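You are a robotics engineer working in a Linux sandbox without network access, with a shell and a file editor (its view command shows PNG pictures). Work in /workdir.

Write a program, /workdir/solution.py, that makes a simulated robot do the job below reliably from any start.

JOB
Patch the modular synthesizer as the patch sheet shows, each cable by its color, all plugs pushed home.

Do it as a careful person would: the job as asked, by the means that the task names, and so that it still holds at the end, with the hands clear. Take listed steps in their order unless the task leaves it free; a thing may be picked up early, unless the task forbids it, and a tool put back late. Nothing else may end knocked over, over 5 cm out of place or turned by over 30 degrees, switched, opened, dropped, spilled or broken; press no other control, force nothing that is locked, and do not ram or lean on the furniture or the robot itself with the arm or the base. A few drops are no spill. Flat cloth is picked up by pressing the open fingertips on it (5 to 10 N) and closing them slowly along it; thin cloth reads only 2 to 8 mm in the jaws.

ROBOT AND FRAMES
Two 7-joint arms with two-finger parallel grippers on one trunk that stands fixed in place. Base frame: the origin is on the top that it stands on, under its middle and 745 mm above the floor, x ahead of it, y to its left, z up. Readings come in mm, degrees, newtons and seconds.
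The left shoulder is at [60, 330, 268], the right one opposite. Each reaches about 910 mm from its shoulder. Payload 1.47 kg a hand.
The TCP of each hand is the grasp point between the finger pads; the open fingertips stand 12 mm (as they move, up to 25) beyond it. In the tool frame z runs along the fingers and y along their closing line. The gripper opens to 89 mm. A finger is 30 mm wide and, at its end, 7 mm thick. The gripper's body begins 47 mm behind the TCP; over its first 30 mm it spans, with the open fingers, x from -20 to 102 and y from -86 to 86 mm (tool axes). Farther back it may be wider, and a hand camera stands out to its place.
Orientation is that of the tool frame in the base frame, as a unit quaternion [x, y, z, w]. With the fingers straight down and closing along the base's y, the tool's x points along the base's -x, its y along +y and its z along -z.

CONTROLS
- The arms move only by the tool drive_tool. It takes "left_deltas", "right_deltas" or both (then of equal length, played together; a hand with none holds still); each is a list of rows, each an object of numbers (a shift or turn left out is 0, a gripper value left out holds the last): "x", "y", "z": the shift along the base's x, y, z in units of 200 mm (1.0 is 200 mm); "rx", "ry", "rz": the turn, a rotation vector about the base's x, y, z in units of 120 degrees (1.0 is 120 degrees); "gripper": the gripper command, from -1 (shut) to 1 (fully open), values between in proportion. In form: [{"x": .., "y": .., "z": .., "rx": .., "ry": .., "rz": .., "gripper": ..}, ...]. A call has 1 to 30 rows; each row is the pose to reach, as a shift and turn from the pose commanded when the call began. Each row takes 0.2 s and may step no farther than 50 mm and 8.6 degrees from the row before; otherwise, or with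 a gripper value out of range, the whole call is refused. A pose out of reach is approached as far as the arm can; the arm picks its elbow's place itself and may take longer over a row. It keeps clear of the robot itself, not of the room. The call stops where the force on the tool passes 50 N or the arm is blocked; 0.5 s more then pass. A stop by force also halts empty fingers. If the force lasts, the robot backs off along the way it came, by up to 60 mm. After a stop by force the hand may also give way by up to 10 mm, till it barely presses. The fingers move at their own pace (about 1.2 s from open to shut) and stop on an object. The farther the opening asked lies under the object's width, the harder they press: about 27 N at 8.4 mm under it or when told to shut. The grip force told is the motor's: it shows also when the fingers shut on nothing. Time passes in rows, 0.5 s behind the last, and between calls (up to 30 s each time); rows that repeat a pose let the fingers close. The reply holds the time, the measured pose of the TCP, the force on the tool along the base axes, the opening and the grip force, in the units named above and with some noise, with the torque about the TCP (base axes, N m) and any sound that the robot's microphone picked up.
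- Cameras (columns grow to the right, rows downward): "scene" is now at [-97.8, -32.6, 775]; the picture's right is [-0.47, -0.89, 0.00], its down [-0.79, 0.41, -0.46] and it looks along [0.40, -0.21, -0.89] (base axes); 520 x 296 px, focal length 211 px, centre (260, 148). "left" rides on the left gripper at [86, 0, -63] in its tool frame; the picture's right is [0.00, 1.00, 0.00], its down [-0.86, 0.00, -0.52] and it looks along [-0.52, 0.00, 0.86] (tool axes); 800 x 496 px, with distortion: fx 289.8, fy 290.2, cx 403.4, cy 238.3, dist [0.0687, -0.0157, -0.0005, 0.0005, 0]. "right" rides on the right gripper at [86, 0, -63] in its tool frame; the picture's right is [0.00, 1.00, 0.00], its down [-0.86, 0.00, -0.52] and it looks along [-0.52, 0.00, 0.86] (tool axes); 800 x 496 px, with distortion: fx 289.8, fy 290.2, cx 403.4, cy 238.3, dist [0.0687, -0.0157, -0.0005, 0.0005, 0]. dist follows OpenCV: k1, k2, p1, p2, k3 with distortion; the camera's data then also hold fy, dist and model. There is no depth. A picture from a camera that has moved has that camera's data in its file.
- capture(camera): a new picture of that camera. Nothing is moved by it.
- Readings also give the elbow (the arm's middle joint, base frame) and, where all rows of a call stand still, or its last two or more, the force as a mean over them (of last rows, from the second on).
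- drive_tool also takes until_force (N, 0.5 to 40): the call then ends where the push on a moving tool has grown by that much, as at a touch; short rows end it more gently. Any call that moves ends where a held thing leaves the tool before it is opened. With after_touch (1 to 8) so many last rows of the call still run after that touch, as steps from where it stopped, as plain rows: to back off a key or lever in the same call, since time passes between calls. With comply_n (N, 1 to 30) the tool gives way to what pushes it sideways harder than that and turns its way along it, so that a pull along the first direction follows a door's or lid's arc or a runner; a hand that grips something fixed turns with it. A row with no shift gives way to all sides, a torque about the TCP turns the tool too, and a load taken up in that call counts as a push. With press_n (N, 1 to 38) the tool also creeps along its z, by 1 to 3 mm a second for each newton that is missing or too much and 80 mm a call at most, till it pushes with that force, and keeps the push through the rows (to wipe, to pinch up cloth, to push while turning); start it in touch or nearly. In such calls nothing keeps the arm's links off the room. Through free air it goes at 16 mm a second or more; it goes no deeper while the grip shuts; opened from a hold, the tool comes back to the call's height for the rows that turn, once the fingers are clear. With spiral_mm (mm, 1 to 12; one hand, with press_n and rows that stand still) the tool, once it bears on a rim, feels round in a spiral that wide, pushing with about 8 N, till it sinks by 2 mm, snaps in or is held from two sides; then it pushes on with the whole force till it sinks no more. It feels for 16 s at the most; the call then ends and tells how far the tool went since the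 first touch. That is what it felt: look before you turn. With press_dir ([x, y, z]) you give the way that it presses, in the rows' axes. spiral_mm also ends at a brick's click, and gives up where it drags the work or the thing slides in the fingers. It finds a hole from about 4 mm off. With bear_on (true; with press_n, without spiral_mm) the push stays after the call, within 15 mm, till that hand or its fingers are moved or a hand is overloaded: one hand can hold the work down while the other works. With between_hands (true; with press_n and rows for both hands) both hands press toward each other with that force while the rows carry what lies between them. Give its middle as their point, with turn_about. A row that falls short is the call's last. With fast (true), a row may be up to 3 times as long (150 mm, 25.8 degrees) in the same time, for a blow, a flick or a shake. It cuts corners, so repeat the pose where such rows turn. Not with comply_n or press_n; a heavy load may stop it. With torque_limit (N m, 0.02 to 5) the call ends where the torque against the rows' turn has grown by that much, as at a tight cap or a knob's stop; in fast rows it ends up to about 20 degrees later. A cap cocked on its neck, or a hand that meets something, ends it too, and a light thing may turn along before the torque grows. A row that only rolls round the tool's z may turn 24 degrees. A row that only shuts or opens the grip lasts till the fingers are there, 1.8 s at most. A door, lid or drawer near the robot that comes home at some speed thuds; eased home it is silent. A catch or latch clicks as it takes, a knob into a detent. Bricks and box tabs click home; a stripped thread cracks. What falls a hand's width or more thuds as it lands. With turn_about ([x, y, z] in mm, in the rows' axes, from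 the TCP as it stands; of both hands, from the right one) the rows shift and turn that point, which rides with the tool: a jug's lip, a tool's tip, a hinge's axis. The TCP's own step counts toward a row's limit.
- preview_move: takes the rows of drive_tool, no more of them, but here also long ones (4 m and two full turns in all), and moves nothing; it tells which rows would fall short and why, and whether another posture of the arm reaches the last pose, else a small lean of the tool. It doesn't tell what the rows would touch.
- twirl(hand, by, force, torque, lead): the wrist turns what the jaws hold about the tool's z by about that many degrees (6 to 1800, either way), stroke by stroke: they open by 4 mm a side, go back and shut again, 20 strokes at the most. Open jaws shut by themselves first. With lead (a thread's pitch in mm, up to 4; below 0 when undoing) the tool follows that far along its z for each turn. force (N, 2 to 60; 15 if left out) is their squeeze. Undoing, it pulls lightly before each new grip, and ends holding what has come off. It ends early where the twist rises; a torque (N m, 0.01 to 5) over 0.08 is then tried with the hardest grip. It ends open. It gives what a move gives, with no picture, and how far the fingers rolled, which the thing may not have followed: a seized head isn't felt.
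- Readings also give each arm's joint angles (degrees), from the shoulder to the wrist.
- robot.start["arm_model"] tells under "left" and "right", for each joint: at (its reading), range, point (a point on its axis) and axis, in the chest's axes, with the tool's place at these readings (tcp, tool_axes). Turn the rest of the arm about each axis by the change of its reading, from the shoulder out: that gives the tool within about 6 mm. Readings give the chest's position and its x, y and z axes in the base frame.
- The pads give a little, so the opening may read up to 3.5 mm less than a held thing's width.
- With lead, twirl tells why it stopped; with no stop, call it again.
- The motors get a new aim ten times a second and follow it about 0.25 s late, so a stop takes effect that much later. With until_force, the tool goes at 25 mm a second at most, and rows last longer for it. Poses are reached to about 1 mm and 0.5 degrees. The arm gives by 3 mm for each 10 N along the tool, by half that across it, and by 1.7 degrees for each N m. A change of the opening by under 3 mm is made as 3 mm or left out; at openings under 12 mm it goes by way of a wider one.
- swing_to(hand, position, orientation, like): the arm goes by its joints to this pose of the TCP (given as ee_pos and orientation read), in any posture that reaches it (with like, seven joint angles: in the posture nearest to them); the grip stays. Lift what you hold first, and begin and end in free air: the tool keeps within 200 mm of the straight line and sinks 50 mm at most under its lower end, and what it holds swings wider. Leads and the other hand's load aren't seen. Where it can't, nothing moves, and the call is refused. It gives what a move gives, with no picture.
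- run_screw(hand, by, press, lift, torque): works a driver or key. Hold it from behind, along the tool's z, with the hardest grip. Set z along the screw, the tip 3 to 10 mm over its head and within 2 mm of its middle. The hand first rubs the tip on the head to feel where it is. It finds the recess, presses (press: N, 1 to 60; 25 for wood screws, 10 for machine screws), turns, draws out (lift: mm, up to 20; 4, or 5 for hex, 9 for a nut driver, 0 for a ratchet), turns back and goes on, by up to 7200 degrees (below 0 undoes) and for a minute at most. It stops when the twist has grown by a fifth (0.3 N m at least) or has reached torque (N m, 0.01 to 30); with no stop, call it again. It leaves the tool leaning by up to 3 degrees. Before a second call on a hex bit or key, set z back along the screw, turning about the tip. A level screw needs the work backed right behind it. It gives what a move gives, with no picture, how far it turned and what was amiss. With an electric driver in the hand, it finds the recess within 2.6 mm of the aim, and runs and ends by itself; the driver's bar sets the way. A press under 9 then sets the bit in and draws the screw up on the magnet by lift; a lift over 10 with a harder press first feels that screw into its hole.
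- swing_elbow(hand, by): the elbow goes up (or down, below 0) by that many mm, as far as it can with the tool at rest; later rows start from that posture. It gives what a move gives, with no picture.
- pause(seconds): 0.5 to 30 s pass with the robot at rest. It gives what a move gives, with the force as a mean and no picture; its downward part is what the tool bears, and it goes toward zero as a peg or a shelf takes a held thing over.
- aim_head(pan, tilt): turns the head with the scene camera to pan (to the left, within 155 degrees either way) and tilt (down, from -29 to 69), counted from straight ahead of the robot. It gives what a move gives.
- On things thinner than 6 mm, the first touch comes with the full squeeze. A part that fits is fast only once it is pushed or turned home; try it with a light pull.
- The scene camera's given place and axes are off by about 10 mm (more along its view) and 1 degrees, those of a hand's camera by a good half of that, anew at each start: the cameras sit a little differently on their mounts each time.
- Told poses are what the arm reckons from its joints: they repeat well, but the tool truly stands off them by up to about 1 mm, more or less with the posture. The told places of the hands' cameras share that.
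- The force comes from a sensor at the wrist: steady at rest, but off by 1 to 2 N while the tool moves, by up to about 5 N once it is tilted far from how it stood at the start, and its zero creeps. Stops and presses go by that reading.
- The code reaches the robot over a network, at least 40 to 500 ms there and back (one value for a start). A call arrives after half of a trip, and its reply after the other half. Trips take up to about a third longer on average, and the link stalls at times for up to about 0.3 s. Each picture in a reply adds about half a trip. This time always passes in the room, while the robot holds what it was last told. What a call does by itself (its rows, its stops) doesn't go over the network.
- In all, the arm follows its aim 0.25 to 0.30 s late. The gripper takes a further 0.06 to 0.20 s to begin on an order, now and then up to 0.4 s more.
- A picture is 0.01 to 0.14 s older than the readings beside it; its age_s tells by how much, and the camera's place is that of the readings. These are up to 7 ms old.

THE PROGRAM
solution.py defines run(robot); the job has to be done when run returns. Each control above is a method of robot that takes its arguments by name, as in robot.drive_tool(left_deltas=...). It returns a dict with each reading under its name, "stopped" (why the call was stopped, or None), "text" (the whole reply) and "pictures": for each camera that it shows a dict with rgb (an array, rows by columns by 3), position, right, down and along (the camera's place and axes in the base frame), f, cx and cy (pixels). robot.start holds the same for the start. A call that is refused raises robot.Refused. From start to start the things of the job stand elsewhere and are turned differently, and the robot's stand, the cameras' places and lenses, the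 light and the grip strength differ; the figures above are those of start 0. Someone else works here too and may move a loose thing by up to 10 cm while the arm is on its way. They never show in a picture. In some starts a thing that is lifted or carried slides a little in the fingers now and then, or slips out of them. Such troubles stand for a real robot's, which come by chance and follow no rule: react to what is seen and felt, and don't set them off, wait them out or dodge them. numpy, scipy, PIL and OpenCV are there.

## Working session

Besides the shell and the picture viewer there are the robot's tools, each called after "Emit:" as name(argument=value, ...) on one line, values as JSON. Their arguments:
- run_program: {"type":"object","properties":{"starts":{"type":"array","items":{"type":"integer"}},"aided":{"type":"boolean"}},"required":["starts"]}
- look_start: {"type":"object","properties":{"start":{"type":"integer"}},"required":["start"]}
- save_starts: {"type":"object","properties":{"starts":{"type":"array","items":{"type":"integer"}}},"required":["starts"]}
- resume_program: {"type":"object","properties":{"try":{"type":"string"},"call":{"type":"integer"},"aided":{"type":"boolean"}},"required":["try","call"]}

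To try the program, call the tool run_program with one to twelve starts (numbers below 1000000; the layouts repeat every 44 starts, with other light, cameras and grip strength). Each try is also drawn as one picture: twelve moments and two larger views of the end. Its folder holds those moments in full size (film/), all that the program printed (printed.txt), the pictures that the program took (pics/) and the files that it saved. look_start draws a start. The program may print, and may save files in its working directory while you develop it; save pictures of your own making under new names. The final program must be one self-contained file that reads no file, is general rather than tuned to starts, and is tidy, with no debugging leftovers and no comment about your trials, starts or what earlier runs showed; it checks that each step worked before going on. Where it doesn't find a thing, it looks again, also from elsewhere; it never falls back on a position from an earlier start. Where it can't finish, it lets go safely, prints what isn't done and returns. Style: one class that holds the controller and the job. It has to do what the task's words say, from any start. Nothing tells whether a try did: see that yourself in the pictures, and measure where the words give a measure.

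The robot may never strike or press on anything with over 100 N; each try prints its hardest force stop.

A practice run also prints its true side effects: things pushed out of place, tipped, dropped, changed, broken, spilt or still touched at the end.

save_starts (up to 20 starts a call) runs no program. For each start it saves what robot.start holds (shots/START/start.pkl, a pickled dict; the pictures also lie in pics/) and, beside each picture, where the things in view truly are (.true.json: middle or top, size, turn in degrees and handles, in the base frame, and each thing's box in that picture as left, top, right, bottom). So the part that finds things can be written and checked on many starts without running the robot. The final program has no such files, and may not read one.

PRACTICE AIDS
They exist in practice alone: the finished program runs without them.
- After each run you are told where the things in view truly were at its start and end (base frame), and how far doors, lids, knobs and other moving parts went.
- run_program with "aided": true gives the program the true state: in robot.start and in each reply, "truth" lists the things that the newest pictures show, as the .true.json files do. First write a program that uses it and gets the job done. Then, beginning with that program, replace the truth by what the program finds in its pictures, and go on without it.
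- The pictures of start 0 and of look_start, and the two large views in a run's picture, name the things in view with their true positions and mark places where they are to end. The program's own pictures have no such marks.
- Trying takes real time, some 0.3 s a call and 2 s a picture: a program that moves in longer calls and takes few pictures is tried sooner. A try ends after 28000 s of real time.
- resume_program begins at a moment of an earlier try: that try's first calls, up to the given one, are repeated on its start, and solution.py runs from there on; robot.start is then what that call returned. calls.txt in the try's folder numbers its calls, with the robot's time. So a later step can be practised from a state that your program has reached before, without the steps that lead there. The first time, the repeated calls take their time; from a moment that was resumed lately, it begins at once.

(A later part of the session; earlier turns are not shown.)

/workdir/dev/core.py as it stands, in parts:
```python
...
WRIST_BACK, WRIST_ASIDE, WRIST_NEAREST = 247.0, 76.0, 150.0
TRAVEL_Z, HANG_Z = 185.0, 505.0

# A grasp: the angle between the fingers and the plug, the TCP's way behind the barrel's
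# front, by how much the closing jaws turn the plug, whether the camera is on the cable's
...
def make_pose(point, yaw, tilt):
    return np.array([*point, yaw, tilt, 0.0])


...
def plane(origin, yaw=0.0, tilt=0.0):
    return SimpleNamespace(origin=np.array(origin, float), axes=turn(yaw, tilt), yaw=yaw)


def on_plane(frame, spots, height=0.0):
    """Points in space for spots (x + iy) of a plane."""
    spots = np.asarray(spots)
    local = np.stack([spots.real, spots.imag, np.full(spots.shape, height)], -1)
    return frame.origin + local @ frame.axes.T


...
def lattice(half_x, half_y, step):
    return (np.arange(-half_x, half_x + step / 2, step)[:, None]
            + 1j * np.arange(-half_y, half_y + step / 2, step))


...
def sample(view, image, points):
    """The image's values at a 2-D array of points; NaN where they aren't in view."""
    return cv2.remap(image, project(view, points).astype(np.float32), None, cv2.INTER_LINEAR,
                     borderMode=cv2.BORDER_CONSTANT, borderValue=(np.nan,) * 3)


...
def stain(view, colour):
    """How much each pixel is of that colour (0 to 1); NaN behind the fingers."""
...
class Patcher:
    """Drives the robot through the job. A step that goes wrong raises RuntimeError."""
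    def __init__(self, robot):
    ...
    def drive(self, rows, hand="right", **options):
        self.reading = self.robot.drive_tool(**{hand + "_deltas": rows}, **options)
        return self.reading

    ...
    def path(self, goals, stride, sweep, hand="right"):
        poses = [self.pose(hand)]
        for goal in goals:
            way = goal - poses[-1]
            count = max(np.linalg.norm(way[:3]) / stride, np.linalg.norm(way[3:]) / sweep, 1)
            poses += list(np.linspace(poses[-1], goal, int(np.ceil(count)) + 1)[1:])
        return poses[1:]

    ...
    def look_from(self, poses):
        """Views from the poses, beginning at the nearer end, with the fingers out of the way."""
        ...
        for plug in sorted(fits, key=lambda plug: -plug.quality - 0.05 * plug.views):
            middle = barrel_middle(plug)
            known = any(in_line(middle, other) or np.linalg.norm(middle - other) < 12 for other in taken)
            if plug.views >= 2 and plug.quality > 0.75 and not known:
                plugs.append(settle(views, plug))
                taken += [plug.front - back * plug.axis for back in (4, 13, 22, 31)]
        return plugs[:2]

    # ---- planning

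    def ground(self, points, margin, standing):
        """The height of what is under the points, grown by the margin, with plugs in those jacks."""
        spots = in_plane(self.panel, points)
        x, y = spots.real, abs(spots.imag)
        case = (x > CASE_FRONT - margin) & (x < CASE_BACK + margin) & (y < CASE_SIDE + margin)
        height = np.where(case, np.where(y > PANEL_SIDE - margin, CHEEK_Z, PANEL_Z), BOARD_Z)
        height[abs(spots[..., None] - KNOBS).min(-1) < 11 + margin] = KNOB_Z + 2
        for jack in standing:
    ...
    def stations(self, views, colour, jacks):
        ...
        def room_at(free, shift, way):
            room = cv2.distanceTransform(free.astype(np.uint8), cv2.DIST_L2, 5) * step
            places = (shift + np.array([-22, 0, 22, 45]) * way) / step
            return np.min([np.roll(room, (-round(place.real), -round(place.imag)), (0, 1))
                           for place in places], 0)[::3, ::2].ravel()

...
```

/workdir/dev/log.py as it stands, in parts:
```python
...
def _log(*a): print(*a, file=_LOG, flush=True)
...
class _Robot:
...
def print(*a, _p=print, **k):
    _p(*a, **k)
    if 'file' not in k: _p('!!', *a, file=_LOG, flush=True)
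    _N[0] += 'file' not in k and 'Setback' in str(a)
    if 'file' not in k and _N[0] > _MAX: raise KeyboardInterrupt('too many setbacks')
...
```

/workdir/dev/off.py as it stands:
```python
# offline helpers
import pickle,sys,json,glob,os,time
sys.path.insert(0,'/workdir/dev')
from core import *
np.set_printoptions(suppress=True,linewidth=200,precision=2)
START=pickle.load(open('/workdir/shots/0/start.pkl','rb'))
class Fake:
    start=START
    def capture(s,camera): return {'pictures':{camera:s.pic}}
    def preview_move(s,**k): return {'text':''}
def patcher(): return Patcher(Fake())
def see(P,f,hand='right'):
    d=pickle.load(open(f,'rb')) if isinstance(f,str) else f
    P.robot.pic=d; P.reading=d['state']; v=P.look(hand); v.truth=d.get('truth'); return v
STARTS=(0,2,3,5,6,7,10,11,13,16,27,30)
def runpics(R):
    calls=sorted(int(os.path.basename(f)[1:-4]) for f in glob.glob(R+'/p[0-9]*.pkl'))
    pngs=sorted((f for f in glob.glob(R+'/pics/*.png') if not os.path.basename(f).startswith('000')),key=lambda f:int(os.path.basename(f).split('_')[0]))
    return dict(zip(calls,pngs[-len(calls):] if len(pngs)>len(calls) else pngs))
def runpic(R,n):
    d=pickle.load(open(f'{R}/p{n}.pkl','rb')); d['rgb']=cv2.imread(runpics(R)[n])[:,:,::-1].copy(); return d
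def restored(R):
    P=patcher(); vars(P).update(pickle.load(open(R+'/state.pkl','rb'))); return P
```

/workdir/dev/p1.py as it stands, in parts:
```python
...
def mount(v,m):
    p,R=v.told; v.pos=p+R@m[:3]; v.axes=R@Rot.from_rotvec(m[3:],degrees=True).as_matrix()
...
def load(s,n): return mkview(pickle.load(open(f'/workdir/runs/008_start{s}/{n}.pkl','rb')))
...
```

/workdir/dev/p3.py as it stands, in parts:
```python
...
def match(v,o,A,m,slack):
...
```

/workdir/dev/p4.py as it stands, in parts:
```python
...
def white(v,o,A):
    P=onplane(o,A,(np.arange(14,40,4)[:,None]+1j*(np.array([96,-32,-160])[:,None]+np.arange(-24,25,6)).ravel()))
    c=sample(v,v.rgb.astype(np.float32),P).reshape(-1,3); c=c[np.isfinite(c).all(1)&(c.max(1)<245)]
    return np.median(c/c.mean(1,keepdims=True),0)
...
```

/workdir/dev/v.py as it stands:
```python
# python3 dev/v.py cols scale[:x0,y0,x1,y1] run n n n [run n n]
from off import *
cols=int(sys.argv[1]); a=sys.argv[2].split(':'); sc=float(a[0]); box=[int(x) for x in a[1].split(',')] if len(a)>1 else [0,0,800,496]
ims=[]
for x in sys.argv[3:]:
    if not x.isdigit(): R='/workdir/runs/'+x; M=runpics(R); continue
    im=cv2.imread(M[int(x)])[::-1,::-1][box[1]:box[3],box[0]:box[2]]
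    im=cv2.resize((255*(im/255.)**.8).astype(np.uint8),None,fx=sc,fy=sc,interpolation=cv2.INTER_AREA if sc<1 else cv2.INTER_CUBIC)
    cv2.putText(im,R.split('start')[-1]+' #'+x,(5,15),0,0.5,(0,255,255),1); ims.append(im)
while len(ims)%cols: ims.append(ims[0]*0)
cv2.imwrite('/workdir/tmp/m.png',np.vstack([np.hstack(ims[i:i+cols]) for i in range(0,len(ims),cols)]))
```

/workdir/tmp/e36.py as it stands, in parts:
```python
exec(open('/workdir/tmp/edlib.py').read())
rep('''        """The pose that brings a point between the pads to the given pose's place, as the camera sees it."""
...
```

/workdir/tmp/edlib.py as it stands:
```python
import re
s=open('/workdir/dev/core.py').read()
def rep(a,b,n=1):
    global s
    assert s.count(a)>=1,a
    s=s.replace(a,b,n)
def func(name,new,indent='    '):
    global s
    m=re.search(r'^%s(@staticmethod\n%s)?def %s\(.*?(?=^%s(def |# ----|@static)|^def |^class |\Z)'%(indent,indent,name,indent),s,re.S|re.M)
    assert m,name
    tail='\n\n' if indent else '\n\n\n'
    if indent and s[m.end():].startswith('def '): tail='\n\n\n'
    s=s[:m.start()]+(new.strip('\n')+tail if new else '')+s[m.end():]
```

```bash
cd /workdir && diff dev/core_v10.py dev/core.py | head -230; cat dev/mkresume.py; sed -n 305,345p runs/025_start53/log.txt | cut -c1-220
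```

```text
36c36,38
< SHEET_LEAN = 30.0
---
> 
> # The middles of the areas in which the sheet and the panel are sought, and how far the sheet leans back.
> SHEET_AREA, PANEL_AREA, SHEET_LEAN = (565, -220, 156), (260, -300, PANEL_Z), 30.0
622c624
<             frame = plane([565, -220, 156], yaw, SHEET_LEAN - 90)
---
>             frame = plane(SHEET_AREA, yaw, SHEET_LEAN - 90)
644c646
<         frame, within = (self.panel, 112) if self.panel else (plane([260, -300, PANEL_Z]), 400)
---
>         frame, within = (self.panel, 112) if self.panel else (plane(PANEL_AREA), 400)
698c700
<         """Note if the views show the plug to have come out of the jack, or to have stayed in it."""
---
>         """End the step if the views show the plug to have come out of the jack, or to have stayed in it."""
707a710
>                 raise RuntimeError(f"the {colour} plug has come out of {JACK_NAMES[jack]}")
711a715
>                 raise RuntimeError(f"a {colour} plug has stayed in {JACK_NAMES[jack]}")
917a922,929
>     def bringing(self, point, pose):
>         """The pose shifted so that a point between the pads, not the TCP, comes to its place.
> 
>         The middle between the pads is taken to be where the camera has shown the held pins.
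>         """
>         shift = tool_axes(pose) @ (point + np.array([0, np.median(self.off_centre or 0), 0]))
>         return pose - [*shift, 0, 0, 0]
> 
920,922c932,933
<         pose = make_pose(point, yaw, np.degrees(np.arctan2(self.held.axis[0], self.held.axis[2])))
<         pose[:3] -= tool_axes(pose) @ (self.held.front + [0, np.median(self.off_centre or 0), 0])
<         return pose
---
>         tilt = np.degrees(np.arctan2(self.held.axis[0], self.held.axis[2]))
>         return self.bringing(self.held.front, make_pose(point, yaw, tilt))
985c996,1005
<         """Note how the views, of which the last is the hand's present one, show the plug to be held."""
---
>         """Note how the views, of which the last is the hand's present one, show the plug to be held.
> 
>         A lean counts only if the plug, once turned by it, agrees with the views.
>         """
>         def seen(front, axis):
>             for _ in range(2):
>                 ahead, aside, lean = see_pin(views, pose[:3] + axes @ front, axes @ axis, self.off_centre)
>                 front = front + ahead * axis
>             return front, aside, lean
> 
988,998c1008,1016
<         held.front, held.axis = held.as_taken
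<         for _ in range(3):
<             ahead, aside, lean = see_pin(views, pose[:3] + axes @ held.front, axes @ held.axis,
<                                          self.off_centre)
<             held.front = held.front + ahead * held.axis
<             if abs(ahead) < 2 and abs(lean or 0) < 4.5:
<                 break
<             if abs(ahead) < 2:
<                 axis = turn(0, lean) @ held.axis
<                 held.front, held.axis = held.front + 19 * (axis - held.axis), axis
<         if after_miss and lean is None or not 0 < held.axis[0] < np.sin(np.radians(56)):
---
>         front, aside, lean = seen(*held.as_taken)
>         held.front, held.axis = front, held.as_taken[1]
>         if lean is not None and abs(lean) > 4.5:
>             axis = turn(0, lean) @ held.axis
>             front, _, lean = seen(front + 19 * (axis - held.axis), axis)
>             if lean is not None and abs(lean) < 6:
>                 held.front, held.axis = front, axis
>         unsure = lean is None or abs(lean) >= 6
>         if (after_miss and unsure) or not 0 < held.axis[0] < np.sin(np.radians(56)):
1187,1189c1205
<             pose = make_pose(on_plane(self.panel, JACKS[jack], height), yaw, 28)
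<             pose[:3] -= PAD_END * tool_axes(pose)[:, 2]
<             return pose
---
>             return self.bringing([0, 0, PAD_END], make_pose(point, yaw, 28))
1190a1207
>         point = on_plane(self.panel, JACKS[jack], height)
1202a1220
>             self.vain_pushes[jack] += 1
1292,1293d1309
<         if first_jack not in self.plugged:
<             return
# python3 dev/mkresume.py run call body_file -> solution.py that resumes with the state of that call
import sys,re,pickle,numpy as np
from types import SimpleNamespace
R='/workdir/runs/'+sys.argv[1]; st=pickle.load(open(R+'/state.pkl','rb'))
src=open('/workdir/dev/core.py').read()+open('/workdir/dev/log.py').read()
L=open(R+'/log.txt').read(); L=L[:re.search(r'   #%s '%sys.argv[2],L).start()]
held=re.findall(r'  held \{colour=(\w+) front=\[(.*?)\] axis=\[(.*?)\]',L)[-1]
v=lambda s:[float(x) for x in s.replace(',',' ').split()]
src+=f'''
def run(robot):
    p = Patcher.__new__(Patcher); r = _Robot(robot)
    r.start = dict(robot.start, **{{"chest position": [0, 0, 267.9], "arm_model": {{"right": {{"point": [{pickle.load(open('/workdir/shots/0/start.pkl','rb'))['arm_model']['right']['point'][0]}]}}}}}})
    p.__init__(r)
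    p.mount["right"] = np.array({st['mount']['right'].tolist()}); p.white["right"] = np.array({st['white']['right'].tolist()})
    p.panel = plane({st['panel'].origin.tolist()}, {float(st['panel'].yaw)}); p.sheet = plane({st['sheet'].origin.tolist()}, {float(st['sheet'].yaw)})
    p.patch = {st['patch']}; p.yaw["right"] = 0.0
    p.held = SimpleNamespace(colour="{held[0]}", front=np.array({v(held[1])}), axis=unit(np.array({v(held[2])})))
    p.drive([{{}}])
    try: body(p)
    except Exception:
        _log(_tb.format_exc())
'''+open(sys.argv[3]).read()
open('/workdir/solution.py','w').write(src)
   #231 t482 r1 [ 255.1 -324.7  103.7] [-3.1 27.7 -0.1] F [-0.4 -0.1 -0.1] o 18.7 q [-39, -24, 40, 156, 14, 71, -10]   
   #232 t484 r4 [ 263.8 -324.1  152.3] [-2.9 27.9  0.4] F [-0.3  0.  -0.9] o 18.7 q [-38, -28, 36, 151, 14, 81, -12]   
   #233 t485 r1 [ 269.3 -326.8  149.3] [-2.5 34.9 -0.1] F [ 0.2  0.  -0.9] o 18.7 q [-41, -18, 39, 145, 9, 84, -8]   
   #234 PIC 48 right
  fit {colour=red front=[ 243.4 -324.6   55.4] axis=[-0.001, -0.004, -1.0] views=1 quality=0.89907086}
< is_seated True
  truth [([246.0, -292.0, 71.0], 98.0, 2), ([245.0, -324.0, 65.0], 96.0, 1)]
> advance (red)
> push_home (5)
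   #235 t487 r1 [ 269.  -327.   149.2] [-2.6 34.8 -0.2] F [ 0.1 -0.2 -1.1] o 24.1 q [-40, -18, 39, 146, 9, 84, -8]   
   #236 t489 r3 [ 278.1 -293.3  158.8] [-2.8 28.4 -0. ] F [-0.1  0.2 -0.1] o 24.1 q [-38, -26, 41, 147, 16, 83, -7]   
   #237 t492 r5 [ 278.9 -293.8  112.8] [-2.8 27.7  0.3] F [-0.1  0.4 -0.2] o 24.1 q [-38, -20, 43, 151, 16, 73, -5] {'until_force': 6}  
   #238 t494 r4 [ 257.2 -293.3  113.1] [-3.  27.9 -0.3] F [ 0.2  0.  -0.1] o 24.1 q [-35, -25, 42, 155, 18, 74, -7] {'until_force': 6}  
   #239 t495 r1 [ 257.4 -293.4  112.9] [-3.  27.9 -0.3] F [ 0.  -0.6  0. ] o 6.1 q [-36, -25, 42, 155, 18, 74, -7]   
   #240 t497 r1 [ 257.7 -293.3  112.7] [-3.  28.2 -0.3] F [-1.  -0.4  5.8] o 6.1 q [-36, -24, 42, 154, 18, 74, -7]   
   #241 t498 r1 [ 257.8 -293.3  112.3] [-2.9 28.2 -0.3] F [-0.1 -0.6  8.3] o 6.1 q [-36, -24, 42, 154, 18, 74, -7]   
   #242 t499 r1 [ 258.  -293.2  111.2] [-2.9 28.3 -0.3] F [-0.8 -0.7 11.9] o 6.1 q [-36, -24, 42, 154, 17, 74, -7]   
   #243 t500 r1 [ 257.9 -293.4  110.4] [-2.9 28.4 -0.1] F [-1.2  0.9 15.6] o 6.1 q [-36, -23, 42, 154, 17, 74, -7]   
   #244 t502 r1 [ 257.5 -293.8  108. ] [-2.9 28.1 -0.3] F [ 0.9  0.9 12.8] o 6.1 q [-36, -24, 42, 155, 18, 73, -7]   
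   #245 t503 r1 [ 257.6 -293.4  106.6] [-2.9 28.1 -0.3] F [ 0.1  0.1 15.1] o 6.1 q [-36, -23, 42, 155, 17, 73, -6]   snap
   #246 t504 r1 [ 257.5 -293.3  106.5] [-2.9 28.1 -0.3] F [ 0.8 -0.4 19. ] o 6.1 q [-36, -23, 42, 155, 17, 72, -6]   
   #247 t505 r1 [ 257.8 -293.1  106.4] [-2.9 28.3 -0.3] F [-0.2 -0.1 25. ] o 6.1 q [-36, -23, 42, 155, 17, 73, -6]   
   #248 t506 r1 [ 258.5 -293.5  106.3] [-2.9 28.3 -0.1] F [-0.6  1.8 30.8] o 6.1 q [-36, -23, 42, 155, 17, 72, -6]   
   #249 t508 r1 [ 258.5 -293.6  106.4] [-2.8 28.1  0.1] F [ 0.6  3.6 11.1] o 6.1 q [-37, -23, 44, 155, 18, 73, -7]   
   #250 t510 r1 [ 258.5 -293.6  106.5] [-2.8 28.1  0.1] F [-0.4  0.3 -0.2] o 18.7 q [-37, -23, 44, 155, 18, 73, -7]   
   #251 t512 r4 [ 264.8 -294.6  147.5] [-2.8 27.5  0.3] F [  1.9   1.6 -24. ] o 18.7 q [-36, -28, 40, 151, 17, 81, -9]   
!! Setback: the right hand didn't get there (out of reach).
> release ()
   #252 t513 r1 [ 267.5 -295.7  153.4] [-2.9 27.8 -0.1] F [-0.2 -1.4 -7.7] o 19.1 q [-36, -28, 39, 150, 17, 82, -8]   
   #253 t514 r1 [ 267.6 -295.3  186.7] [-2.7 28.  -0.1] F [-0.1  0.4 -0.1] o 18.7 q [-35, -31, 37, 146, 16, 89, -9]   
> advance (red)
> push_home (5)
   #254 t515 r1 [ 267.5 -295.3  186.5] [-2.8 28.3 -0.2] F [-0.2  0.4 -0.1] o 24.1 q [-35, -31, 37, 146, 16, 89, -9]   
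   #255 t517 r3 [ 278.7 -293.1  153.2] [-2.6 28.1  0.3] F [-0.2  0.2 -0.1] o 24.1 q [-38, -25, 41, 148, 16, 82, -8]   
   #256 t520 r5 [ 278.7 -294.1  108.1] [-2.9 27.8 -0.1] F [ 0.1  0.2 -0.1] o 24.1 q [-38, -19, 44, 151, 15, 72, -5] {'until_force': 6}  
   #257 t522 r4 [ 256.9 -293.6  107.8] [-2.9 27.7 -0.1] F [0.1 0.4 0. ] o 24.1 q [-36, -24, 42, 155, 18, 73, -7] {'until_force': 6}  
   #258 t524 r1 [ 256.2 -293.1  107.7] [-2.7 27.8  0. ] F [-0.2  0.6  0.1] o 6.1 q [-36, -24, 42, 156, 18, 73, -7]   
   #259 t525 r1 [ 257.2 -293.3  107.4] [-2.8 28.1 -0. ] F [-1.3  0.1  6.2] o 6.1 q [-36, -24, 42, 155, 18, 73, -7]   
   #260 t526 r1 [ 257.3 -293.3  107.3] [-2.7 28.1  0. ] F [-1.3  0.3 11.2] o 6.1 q [-36, -23, 42, 155, 18, 73, -7]   
   #261 t527 r1 [ 257.3 -293.3  107.2] [-2.7 28.1  0. ] F [-0.9  0.3 17.2] o 6.1 q [-36, -24, 42, 155, 18, 73, -7]   
   #262 t528 r1 [ 257.3 -293.1  107. ] [-2.7 28.1 -0.1] F [-1.3 -1.7 22.8] o 6.1 q [-36, -23, 42, 155, 18, 73, -7]   
```

```bash
cd /workdir && grep -n "PIC" runs/025_start53/log.txt | sed -n 40,52p; python3 dev/v.py 2 1.6:200,200,600,496 025_start53 234 $(grep "PIC 49 " runs/025_start53/log.txt | sed 's/ *#\([0-9]*\).*/\1/') $(grep "PIC 47 " runs/025_start53/log.txt | sed 's/ *#\([0-9]*\).*/\1/') $(grep "PIC 51 " runs/025_start53/log.txt | sed 's/ *#\([0-9]*\).*/\1/'); python3 - <<'E'
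import glob,re
# downward pulls felt in any logged run
for f in sorted(glob.glob('/workdir/runs/0[12]*_start*/log.txt')):
    ctx=''
    for l in open(f):
        if l.startswith('>'): ctx=l.strip()[:40]
        m=re.search(r'#(\d+) t\d+ r(\d+) .* F \[(.*?)\] o (\S+)',l)
        if m:
            F=[float(x) for x in m.group(3).split()]
            if F[2]<-5 and float(m.group(4))>12: print(f.split('/')[-2],m.group(1),'rows',m.group(2),F,'o',m.group(4),ctx)
E
```

```text
244:   #184 PIC 40 right
246:   #186 PIC 41 right
248:   #188 PIC 42 right
255:   #193 PIC 43 right
271:   #204 PIC 44 right
273:   #206 PIC 45 right
275:   #208 PIC 46 right
277:   #210 PIC 47 right
308:   #234 PIC 48 right
357:   #274 PIC 49 right
364:   #277 PIC 50 right
366:   #279 PIC 51 right
368:   #281 PIC 52 right
025_start53 251 rows 4 [1.9, 1.6, -24.0] o 18.7 > push_home (5)
025_start53 252 rows 1 [-0.2, -1.4, -7.7] o 19.1 > release ()
```

View /workdir/tmp/m.png

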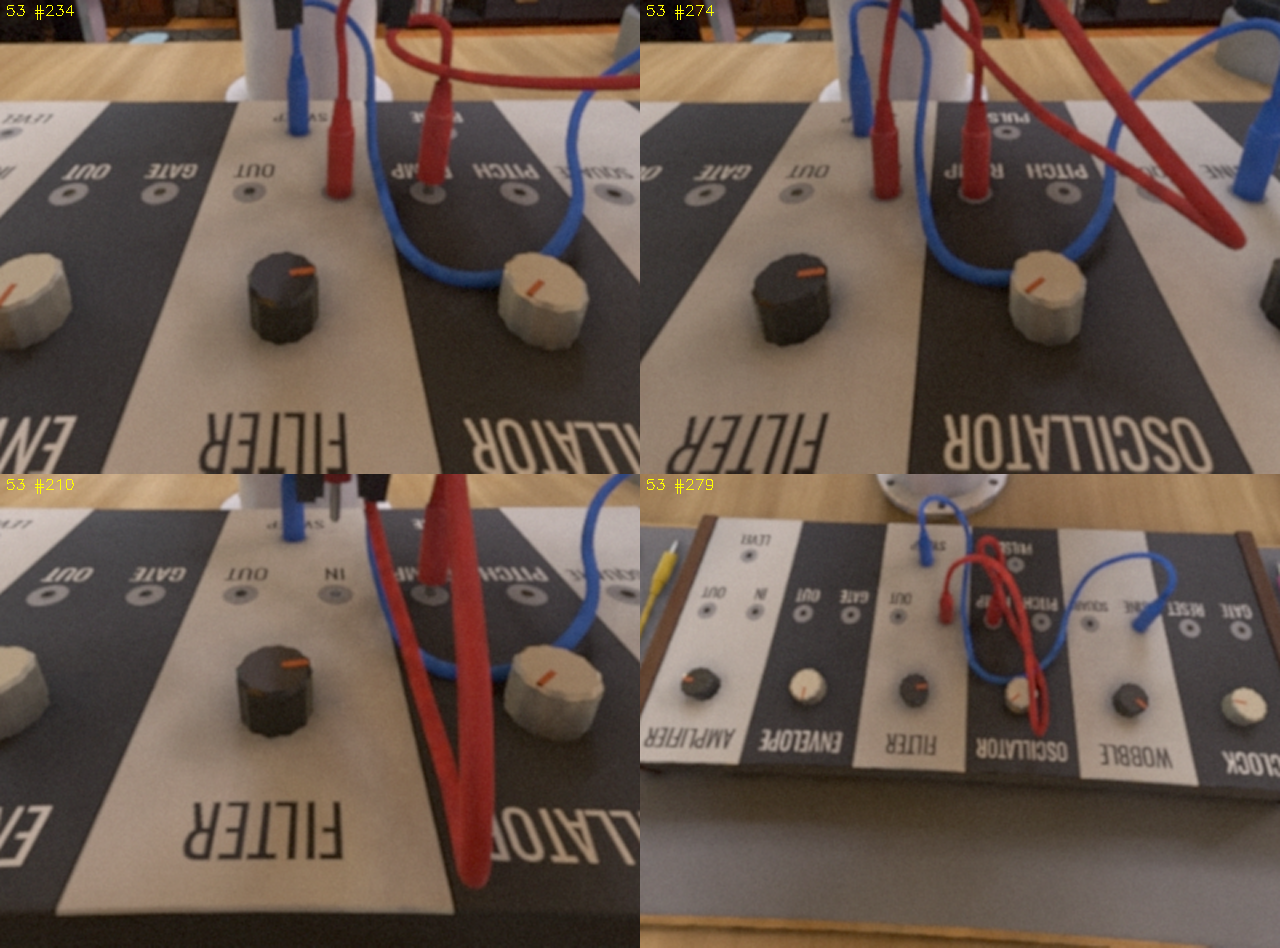

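```bash
cd /workdir && sed -n 690,730p runs/025_start53/log.txt | cut -c1-200; python3 - <<'E'
import glob,re,numpy as np
# gaps seen by is_seated, against truth
rows=[]
for f in sorted(glob.glob('/workdir/runs/02[345]_start*/log.txt')):
    L=open(f).read().split('\n'); fits=[]
    for i,l in enumerate(L):
        if l.startswith('> push_home'): fits=[]
        m=re.match(r'  fit \{colour=(\w+) front=\[(.*?)\] axis=.* quality=(\S+)\}',l)
        if m: fits.append(([float(x) for x in m.group(2).split()],float(m.group(3))))
        if l.startswith('< is_seated'):
            tr=eval(L[i+1].strip()[6:]) if L[i+1].startswith('  truth') else []
            p=np.array(fits[-1][0][:2]); z=[t[0][2] for t in tr if np.hypot(*(np.array(t[0][:2])-p))<8]
            rows.append((f.split('/')[-2],l.split()[-1],z,[(round(a[2]-54.8,1),round(q,2)) for a,q in fits]))
print(len(rows))
for r in rows:
    if len(r[3])>1 or r[2]!=[65.0]: print(r)
g=[r[3][0][0] for r in rows if r[2]==[65.0] and r[3][0][1]>.75]; print(np.percentile(g,[1,10,50,90,97,100]))
E
```

```text
   #522 t1082 r1 [ 266.1 -134.8  106.7] [-2.9 28.   0.3] F [-0.8  3.8  9.4] o 6.1 q [-28, -12, 59, 144, 26, 69, 16]   
   #523 t1084 r1 [ 266.1 -134.8  106.7] [-2.9 28.   0.3] F [-0.1  0.4  0.2] o 18.7 q [-28, -12, 59, 144, 26, 69, 16]   
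   #524 t1086 r4 [ 276.8 -137.   155.9] [-3.1 27.7 -0.1] F [0.1 0.  0.1] o 18.7 q [-26, -18, 54, 139, 27, 79, 15]   
   #525 t1087 r1 [ 277.9 -134.8  150.5] [-2.6 35.1  0.1] F [0.6 0.  0.5] o 18.7 q [-29, -6, 57, 135, 21, 81, 19]   
   #526 PIC 95 right
  fit {colour=pink front=[ 252.6 -134.6   56.2] axis=[-0.0, 0.001, -1.0] views=1 quality=0.8662169}
   #527 t1089 r1 [ 279.5 -107.1  149.5] [-2.6 35.1  0. ] F [0.2 0.1 0.1] o 18.7 q [-28, -1, 59, 132, 20, 79, 24]   
   #528 PIC 96 right
  fit {colour=pink front=[ 252.6 -134.3   56.8] axis=[-0.001, 0.005, -1.0] views=1 quality=0.8657043}
   #529 t1091 r2 [ 275.4 -163.1  149.4] [-2.9 35.1  0.1] F [0.2 0.8 0.2] o 18.7 q [-30, -10, 53, 138, 21, 82, 14]   
   #530 PIC 97 right
  fit {colour=pink front=[ 252.6 -134.6   56.6] axis=[-0.001, -0.002, -1.0] views=1 quality=0.86673415}
< is_seated False
  truth [([253.0, -133.0, 65.0], 64.0, 1), ([241.0, -388.0, 65.0], -103.0, 0)]
!! Setback: the plug in CLOCK GATE isn't home.
> release ()
   #531 t1093 r1 [ 275.6 -162.6  149.5] [-2.6 35.2  0. ] F [0.1 0.8 0.3] o 18.7 q [-30, -10, 53, 138, 21, 83, 14]   
   #532 t1094 r1 [ 275.8 -162.6  185.6] [-2.8 34.9 -0. ] F [0.6 0.3 0. ] o 18.7 q [-31, -16, 52, 134, 23, 90, 12]   
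> advance (pink)
> push_home (0)
   #533 t1096 r1 [ 275.8 -162.5  185.6] [-2.8 35.1 -0. ] F [0.5 0.3 0.1] o 24.1 q [-31, -15, 52, 134, 23, 90, 12]   
   #534 t1097 r3 [ 286.  -134.3  153.1] [-2.6 28.  -0.1] F [-0.3  0.5  0.2] o 24.1 q [-29, -15, 57, 138, 25, 79, 16]   
   #535 t1100 r5 [ 286.4 -134.5  108. ] [-2.7 27.9  0. ] F [-0.1  0.3  0.4] o 24.1 q [-30, -6, 60, 141, 21, 68, 19] {'until_force': 6}  
   #536 t1102 r4 [ 264.8 -133.6  107.7] [-3.2 27.8 -0.1] F [0.4 0.9 0.3] o 24.1 q [-29, -13, 61, 144, 27, 70, 16] {'until_force': 6}  
   #537 t1104 r1 [ 264.8 -133.8  107.7] [-3.2 27.9 -0.2] F [ 0.2 -0.2  0.4] o 6.1 q [-29, -12, 61, 144, 27, 70, 16]   
   #538 t1105 r1 [ 265.1 -133.7  107.5] [-3.2 28.  -0.2] F [-1.1 -0.5  6.5] o 6.1 q [-30, -12, 61, 144, 26, 70, 16]   
   #539 t1106 r1 [ 265.3 -133.6  107.5] [-3.2 28.  -0.2] F [-0.4 -1.5 12.2] o 6.1 q [-30, -12, 61, 144, 26, 69, 16]   
   #540 t1108 r1 [ 265.5 -133.6  107.4] [-3.2 28.1 -0.1] F [-1.7 -0.8 18.3] o 6.1 q [-30, -12, 61, 144, 26, 69, 16]   
   #541 t1109 r1 [ 265.6 -133.7  107.3] [-3.1 28.2  0.1] F [-2.3  0.  23.7] o 6.1 q [-30, -12, 61, 144, 26, 69, 16]   
   #542 t1110 r1 [ 265.5 -133.7  107.3] [-3.1 28.1  0.1] F [-0.7 -0.5 26.2] o 6.1 q [-30, -12, 61, 144, 27, 69, 16]   
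   #543 t1111 r1 [ 265.3 -133.8  107. ] [-3.1 27.9  0.3] F [ 0.9  0.  30.2] o 6.1 q [-29, -12, 61, 144, 27, 69, 16]   
   #544 t1113 r1 [ 264.8 -134.   106.6] [-3.  28.   0.4] F [ 0.1  0.8 36. ] o 6.1 q [-29, -12, 60, 144, 27, 69, 16]   
   #545 t1114 r1 [ 265.1 -134.   105.6] [-3.  28.1  0.4] F [-0.6  0.5 40.2] o 6.5 q [-29, -12, 61, 144, 27, 69, 16]   
   #546 t1115 r1 [ 264.8 -133.9  103.9] [-3.1 27.9  0.4] F [ 1.9  0.3 39.2] o 6.8 q [-29, -12, 61, 145, 27, 68, 16]   
   #547 t1116 r1 [ 265.  -134.   102.2] [-3.1 27.7  0.4] F [ 4.5  0.4 38.7] o 7.2 q [-29, -12, 61, 145, 27, 68, 16]   
   #548 t1118 r1 [ 264.9 -134.   101.1] [-3.1 27.6  0.5] F [ 5.1  2.  39.7] o 7.2 q [-29, -12, 61, 145, 27, 68, 16]   
   #549 t1119 r1 [ 265.  -133.9  100.9] [-3.1 27.8  0.5] F [ 3.7  1.1 45.9] o 7.6 q [-29, -11, 61, 145, 27, 68, 16]   
   #550 t1120 r1 [ 264.3 -134.8  101.3] [-3.  27.4  0.7] F [ 3.2  6.4 15. ] o 7.6 q [-29, -12, 60, 145, 27, 68, 15]   
   #551 t1122 r1 [ 264.3 -135.   101.4] [-3.1 27.6  0.5] F [0.3 0.7 0.1] o 19.1 q [-29, -12, 60, 145, 27, 68, 15]   
   #552 t1124 r4 [ 270.7 -139.1  148.2] [-2.8 27.9  0. ] F [ 0.  -0.4  0.2] o 19.1 q [-27, -18, 55, 141, 27, 79, 14]   
   #553 t1125 r1 [ 277.3 -135.   149.2] [-3.4 35.  -0.3] F [0.2 0.3 0.3] o 19.1 q [-31, -6, 58, 135, 21, 81, 19]   
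167
('023_start16', 'True', [65.0], [(1.7, 0.81), (0.7, 0.59), (-0.3, 0.87)])
('023_start16', 'True', [65.0], [(-1.4, 0.68), (-1.6, 0.86)])
('023_start23', 'True', [65.0], [(0.8, 0.56), (0.8, 0.75), (-0.3, 0.83)])
('023_start23', 'True', [65.0], [(3.2, 0.49), (-0.8, 0.54), (-1.3, 0.72)])
('023_start24', 'True', [65.0], [(1.7, 0.39), (0.2, 0.95)])
('023_start25', 'True', [65.0], [(1.7, 0.95), (1.6, 0.94), (1.5, 0.93)])
('023_start26', 'True', [65.0], [(-0.8, 0.69), (-2.2, 0.86)])
('024_start24', 'True', [65.0], [(0.7, 0.6), (0.4, 0.63), (2.6, 0.59)])
('024_start24', 'True', [65.0], [(0.6, 0.74), (0.2, 0.86)])
('024_start24', 'True', [65.0], [(0.7, 0.4), (0.8, 0.59), (1.0, 0.84)])
('024_start27', 'True', [65.0], [(-0.7, 0.66), (-1.5, 0.86)])
('024_start28', 'False', [65.0], [(0.7, 0.92), (0.6, 0.94), (0.6, 0.94)])
('024_start29', 'True', [65.0], [(7.6, 0.48), (-0.6, 0.75), (-2.7, 0.49)])
('024_start29', 'True', [65.0], [(1.0, 0.72), (0.8, 0.38), (0.7, 0.82)])
('024_start30', 'False', [68.0], [(2.4, 0.86), (2.5, 0.84), (2.6, 0.86)])
('024_start30', 'False', [68.0], [(2.7, 0.85), (2.3, 0.84), (2.9, 0.86)])
('024_start30', 'False', [68.0], [(2.5, 0.8), (2.5, 0.84), (1.6, 0.7)])
('024_start30', 'False', [65.0], [(1.6, 0.54), (-4.4, 0.5), (1.4, 0.78)])
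('024_start30', 'True', [65.0], [(0.9, 0.41), (-4.8, 0.53), (1.4, 0.78)])
('025_start53', 'False', [65.0], [(1.4, 0.87), (2.0, 0.87), (1.8, 0.87)])
('025_start53', 'True', [65.0], [(1.7, 0.61), (0.9, 0.5), (1.1, 0.84)])
[-2.153 -0.3    0.2    0.9    1.3    1.7  ]
```

```bash
cd /workdir && cat > tmp/ed.py <<'E'
exec(open('/workdir/tmp/edlib.py').read())
rep('''TRAVEL_Z, HANG_Z = 185.0, 505.0
''','''TRAVEL_Z, HANG_Z = 185.0, 505.0
FOOT_RADIUS = 80.0
''')
rep('''            room = cv2.distanceTransform(free.astype(np.uint8), cv2.DIST_L2, 5) * step
''','''            room = np.minimum(cv2.distanceTransform(free.astype(np.uint8), cv2.DIST_L2, 5), 99) * step
''')
rep('''    # ---- planning
''','''    def cables_at_foot(self):
        """Per colour, the points of its cable in front of the right arm's foot."""
        x, y, _ = self.shoulder
        views = self.look_from([make_pose([x + 235, y, TRAVEL_Z], yaw, tilt)
                                for yaw, tilt in ((-80, 0), (0, 20), (80, 0))])
        spots = lattice(70, 130, 2.0).ravel()
        points = np.array([on_plane(plane([x + 100, y, z]), spots) for z in range(10, 140, 2)])
        return {colour: points[np.min([sample(view, stain(view, colour), points) for view in views], 0) > 0.4]
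                for colour in self.patch}

    # ---- planning
''')
open('/workdir/dev/core.py','w').write(s)
E
python3 tmp/ed.py
cat > dev/mkend.py <<'E'
# python3 dev/mkend.py body_file -> solution.py that resumes at the end of any finished logged run
import sys,re,pickle,glob,os,numpy as np
src=open('/workdir/dev/core.py').read()+open('/workdir/dev/log.py').read()
S=[]
for R in sorted(glob.glob('/workdir/runs/0[12]*_start*')):
    if not os.path.exists(R+'/state.pkl') or 'All cables' not in open(R+'/printed.txt').read(): continue
    st=pickle.load(open(R+'/state.pkl','rb'))
    n=max(int(re.search(r'p(\d+)\.pkl',p).group(1)) for p in glob.glob(R+'/p*.pkl'))
    d=pickle.load(open(f'{R}/p{n}.pkl','rb'))['state']
    S.append(dict(run=R.split('/')[-1],n=n,key=[*d['right_ee_pos'],*d['right_joint angles']],mount=st['mount']['right'].tolist(),white=st['white']['right'].tolist(),
        panel=(st['panel'].origin.tolist(),float(st['panel'].yaw)),sheet=(st['sheet'].origin.tolist(),float(st['sheet'].yaw)),patch=st['patch']))
print([(s['run'],s['n']) for s in S])
src+=f'''
_S={S}
_TMAX=9999
def run(robot):
    key=np.array([*robot.start['right_ee_pos'],*robot.start['right_joint angles']])
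    st=min(_S,key=lambda s:np.abs(key-s['key']).sum()); _log('state',st['run'],np.abs(key-st['key']).sum())
    p = Patcher.__new__(Patcher); r = _Robot(robot)
    r.start = dict(robot.start, **{{"chest position": [0, 0, 267.9], "arm_model": {{"right": {{"point": [[60.0,-330.0,0.0]]}}}}}})
    p.__init__(r)
    p.mount["right"] = np.array(st['mount']); p.white["right"] = np.array(st['white'])
    p.panel = plane(*st['panel']); p.sheet = plane(*st['sheet']); p.patch = st['patch']; p.yaw["right"] = 0.0
    p.plugged={{j:c for c,js in p.patch.items() for j in js}}; p.snapped=set(p.plugged); p.home=set(p.plugged)
    p.drive([{{}}])
    try: body(p)
    except Exception:
        _log(_tb.format_exc()); raise
    finally:
        _pk.dump({{k: v for k, v in vars(p).items() if k in ('mount', 'white', 'panel', 'sheet', 'patch', 'plugged')}}, open('state.pkl', 'wb'))
'''+open(sys.argv[1]).read()
open('/workdir/solution.py','w').write(src)
E
cat > tmp/body1.py <<'E'
def body(p):
    cables=p.cables_at_foot()
    _pk.dump(cables,open('cables.pk','wb'))
    for c,q in cables.items():
        if len(q):
            d=np.linalg.norm((q-p.shoulder)[:,:2],axis=1); print(c,len(q),np.sort(d)[:5].round(),q[d.argmin()])
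E
python3 dev/mkend.py tmp/body1.py; python3 -c "import solution"; tail -2 runs/025_start46/calls.txt
```

```text
[('016_start2', 526), ('016_start5', 539), ('017_start12', 582), ('017_start14', 705), ('018_start1', 754), ('018_start4', 629), ('018_start6', 931), ('020_start10', 718), ('020_start11', 844), ('020_start13', 690), ('020_start15', 760), ('021_start17', 945), ('021_start18', 619), ('021_start19', 610), ('021_start20', 671), ('021_start21', 641), ('023_start16', 641), ('023_start22', 789), ('023_start23', 632), ('023_start24', 744), ('023_start25', 656), ('023_start26', 630), ('024_start24', 651), ('024_start27', 781), ('024_start28', 677), ('024_start29', 632), ('024_start30', 780), ('024_start31', 652), ('025_start46', 763), ('025_start53', 684), ('025_start58', 613), ('025_start63', 669)]
762 1297.0 s drive_tool
763 1297.1 s capture
```

Emit:
resume_program(try="025_start46", call=763, aided=true)

```text
start 46: the program ran to its end; ended at 1311 s after 7 calls; force stops 0; side effects: ms yellow cable is still touched; picture: runs/026_start46/film.png
truly, at the start (base frame, mm): red synth cable middle [303.0, 18.0, 11.0]; yellow synth cable middle [284.0, -574.0, 11.0]; yellow synth plug middle [175.0, -553.0, 14.0], turned -92.0 degrees; yellow synth plug middle [174.0, -587.0, 14.0], turned -92.0 degrees; green synth cable middle [305.0, 86.0, 11.0]; blue synth cable middle [282.0, -642.0, 11.0]; blue synth plug middle [173.0, -621.0, 14.0], turned -92.0 degrees; blue synth plug middle [172.0, -655.0, 14.0], turned -92.0 degrees; pink synth cable middle [301.0, -50.0, 11.0]; patch sheet middle [571.0, -158.0, 133.0], turned -92.0 degrees; synth kit board middle [273.0, -278.0, 5.0], turned -92.0 degrees; modular synthesizer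 middle [247.0, -310.0, 38.0], turned -92.0 degrees
truly, at the end (base frame, mm): red synth cable middle [267.0, -323.0, 81.0]; red synth plug middle [240.0, -294.0, 65.0], turned 101.0 degrees; red synth plug middle [239.0, -326.0, 65.0], turned 103.0 degrees; yellow synth cable middle [190.0, -394.0, 83.0]; yellow synth plug middle [238.0, -358.0, 65.0], turned -74.0 degrees; yellow synth plug middle [235.0, -454.0, 65.0], turned 112.0 degrees; green synth cable middle [223.0, -437.0, 73.0]; green synth plug middle [236.0, -422.0, 65.0], turned -64.0 degrees; green synth plug middle [190.0, -468.0, 65.0], turned 54.0 degrees; blue synth cable middle [206.0, -274.0, 81.0]; blue synth plug middle [195.0, -341.0, 65.0], turned -97.0 degrees; blue synth plug middle [243.0, -198.0, 65.0], turned 88.0 degrees; pink synth cable middle [224.0, -258.0, 98.0]; pink synth plug middle [237.0, -390.0, 65.0], turned -127.0 degrees; modular synthesizer middle [248.0, -310.0, 38.0], turned -92.0 degrees; synth kit board middle [274.0, -278.0, 5.0], turned -92.0 degrees
truly, parts that move: piano seventh octave a key slides from 0 (shut) to 10 (open) mm: -0 at the start, -0 to -0 on the way, -0 at the end; piano seventh octave g key slides from 0 (shut) to 10 (open) mm: -0 at the start, -0 to -0 on the way, -0 at the end; piano seventh octave g sharp key slides from 0 (shut) to 10 (open) mm: -0 at the start, -0 to -0 on the way, -0 at the end; piano seventh octave f key slides from 0 (shut) to 10 (open) mm: -0 at the start, -0 to -0 on the way, -0 at the end; piano seventh octave f sharp key slides from 0 (shut) to 10 (open) mm: -0 at the start, -0 to -0 on the way, -0 at the end; piano seventh octave e key slides from 0 (shut) to 10 (open) mm: -0 at the start, -0 to -0 on the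 way, -0 at the end; piano seventh octave d key slides from 0 (shut) to 10 (open) mm: -0 at the start, -0 to -0 on the way, -0 at the end
pink 532 [75. 77. 83. 85. 86.] [ 126. -294.   10.]
blue 676 [118. 118. 118. 118. 120.] [ 178. -330.  104.]
red 237 [159. 160. 161. 162. 162.] [ 218. -310.   88.]
yellow 217 [80. 80. 82. 82. 83.] [ 124. -378.   38.]
green 197 [165. 165. 165. 166. 166.] [ 200. -418.   64.]
```

```bash
cd /workdir; cat runs/026_start46/log.txt | cut -c1-200; cat dev/v.py; cat > dev/t31.py <<'E'
# show views and carved points of a run
import sys,pickle,numpy as np,cv2
R='/workdir/runs/'+sys.argv[1]
c=pickle.load(open(R+'/'+(sys.argv[2] if len(sys.argv)>2 else 'cables.pk'),'rb'))
col=dict(red=(0,0,255),yellow=(0,200,220),green=(0,160,0),blue=(255,0,0),pink=(220,80,255))
im=np.full((600,1200,3),255,np.uint8)
for k,q in c.items():
    for x,y,z in q:
        cv2.circle(im,(int(300-(y+330)*2),int(500-(x-60)*2)),1,col[k],-1)
        cv2.circle(im,(int(650+(x-60)*2.5),int(500-z*2.5)),1,col[k],-1)
cv2.circle(im,(300,500),160,(0,0,0),1)
cv2.imwrite('/workdir/tmp/c.png',im)
E
python3 dev/t31.py 026_start46; ls runs/026_start46/pics | head -20
```

```text
state 025_start46 0.6000000000000156
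   #1 t1298 r1 [289.1 -42.  270.4] [-0.  -0.1  0.1] F [ 0.5  0.  -0.1] o 88.8 q [40, -22, 10, 131, 4, 70, 48]   
   #2 t1302 r19 [ 295.3 -329.9  185.4] [-79.7   0.2  -0.3] F [ 0.6 -0.1 -0.1] o 88.8 q [6, -48, -6, 162, -4, 66, 84]   
   #3 PIC 1 right
   #4 t1307 r18 [ 295.1 -330.1  185.1] [-0.1 19.7  0.1] F [ 0.3  0.4 -0.1] o 88.8 q [32, -31, -29, 148, -12, 80, 13]   
   #5 PIC 2 right
   #6 t1311 r18 [ 294.6 -329.9  184.4] [80.   0.1  0.1] F [ 0.4  0.2 -0.1] o 88.8 q [47, -63, -40, 160, -36, 79, -46]   
   #7 PIC 3 right
!! pink 532 [75. 77. 83. 85. 86.] [ 126. -294.   10.]
!! blue 676 [118. 118. 118. 118. 120.] [ 178. -330.  104.]
!! red 237 [159. 160. 161. 162. 162.] [ 218. -310.   88.]
!! yellow 217 [80. 80. 82. 82. 83.] [ 124. -378.   38.]
!! green 197 [165. 165. 165. 166. 166.] [ 200. -418.   64.]
# python3 dev/v.py cols scale[:x0,y0,x1,y1] run n n n [run n n]
from off import *
cols=int(sys.argv[1]); a=sys.argv[2].split(':'); sc=float(a[0]); box=[int(x) for x in a[1].split(',')] if len(a)>1 else [0,0,800,496]
ims=[]
for x in sys.argv[3:]:
    if not x.isdigit(): R='/workdir/runs/'+x; M=runpics(R); continue
    im=cv2.imread(M[int(x)])[::-1,::-1][box[1]:box[3],box[0]:box[2]]
    im=cv2.resize((255*(im/255.)**.8).astype(np.uint8),None,fx=sc,fy=sc,interpolation=cv2.INTER_AREA if sc<1 else cv2.INTER_CUBIC)
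    cv2.putText(im,R.split('start')[-1]+' #'+x,(5,15),0,0.5,(0,255,255),1); ims.append(im)
while len(ims)%cols: ims.append(ims[0]*0)
cv2.imwrite('/workdir/tmp/m.png',np.vstack([np.hstack(ims[i:i+cols]) for i in range(0,len(ims),cols)]))
823_right.json
823_right.png
827_right.json
827_right.png
829_right.json
829_right.png
831_right.json
831_right.png
```

View /workdir/tmp/c.png

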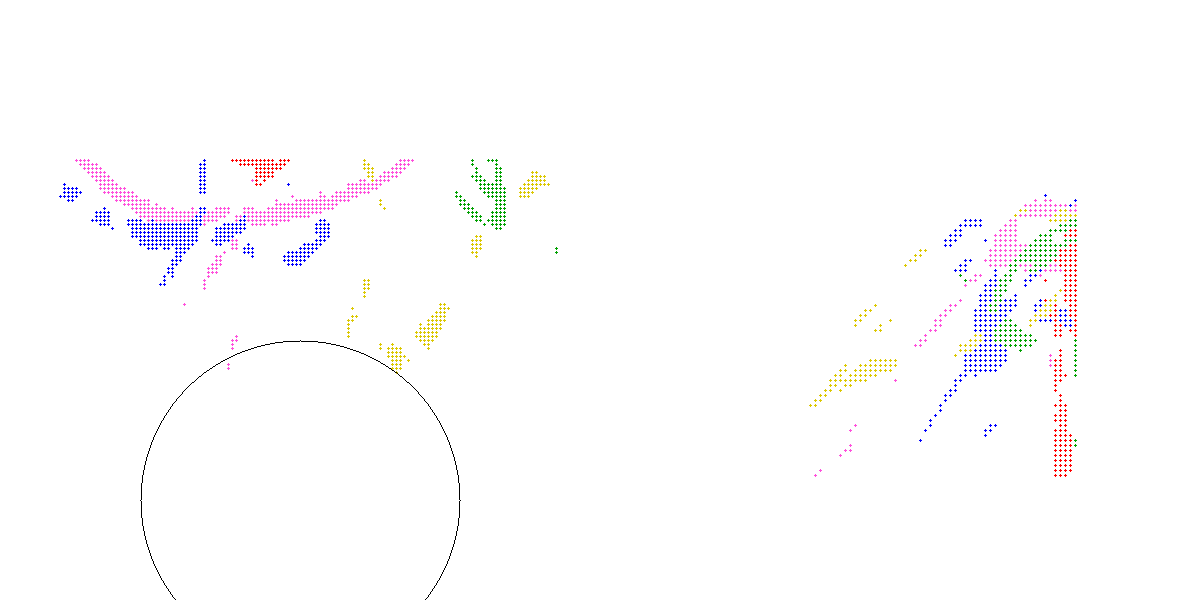

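```bash
cd /workdir && cat dev/off.py; ls runs/026_start46/pics; python3 - <<'E'
import cv2,glob,numpy as np
f=sorted(glob.glob('/workdir/runs/026_start46/pics/*right.png'))[-3:]
ims=[cv2.imread(x)[::-1,::-1] for x in f]
cv2.imwrite('/workdir/tmp/m.png',np.vstack([np.hstack(ims[:2]),np.hstack([ims[2],ims[2]*0])]))
E
```

```text
# offline helpers
import pickle,sys,json,glob,os,time
sys.path.insert(0,'/workdir/dev')
from core import *
np.set_printoptions(suppress=True,linewidth=200,precision=2)
START=pickle.load(open('/workdir/shots/0/start.pkl','rb'))
class Fake:
    start=START
    def capture(s,camera): return {'pictures':{camera:s.pic}}
    def preview_move(s,**k): return {'text':''}
def patcher(): return Patcher(Fake())
def see(P,f,hand='right'):
    d=pickle.load(open(f,'rb')) if isinstance(f,str) else f
    P.robot.pic=d; P.reading=d['state']; v=P.look(hand); v.truth=d.get('truth'); return v
STARTS=(0,2,3,5,6,7,10,11,13,16,27,30)
def runpics(R):
    calls=sorted(int(os.path.basename(f)[1:-4]) for f in glob.glob(R+'/p[0-9]*.pkl'))
    pngs=sorted((f for f in glob.glob(R+'/pics/*.png') if not os.path.basename(f).startswith('000')),key=lambda f:int(os.path.basename(f).split('_')[0]))
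    return dict(zip(calls,pngs[-len(calls):] if len(pngs)>len(calls) else pngs))
def runpic(R,n):
    d=pickle.load(open(f'{R}/p{n}.pkl','rb')); d['rgb']=cv2.imread(runpics(R)[n])[:,:,::-1].copy(); return d
def restored(R):
    P=patcher(); vars(P).update(pickle.load(open(R+'/state.pkl','rb'))); return P
823_right.json
823_right.png
827_right.json
827_right.png
829_right.json
829_right.png
831_right.json
831_right.png
```

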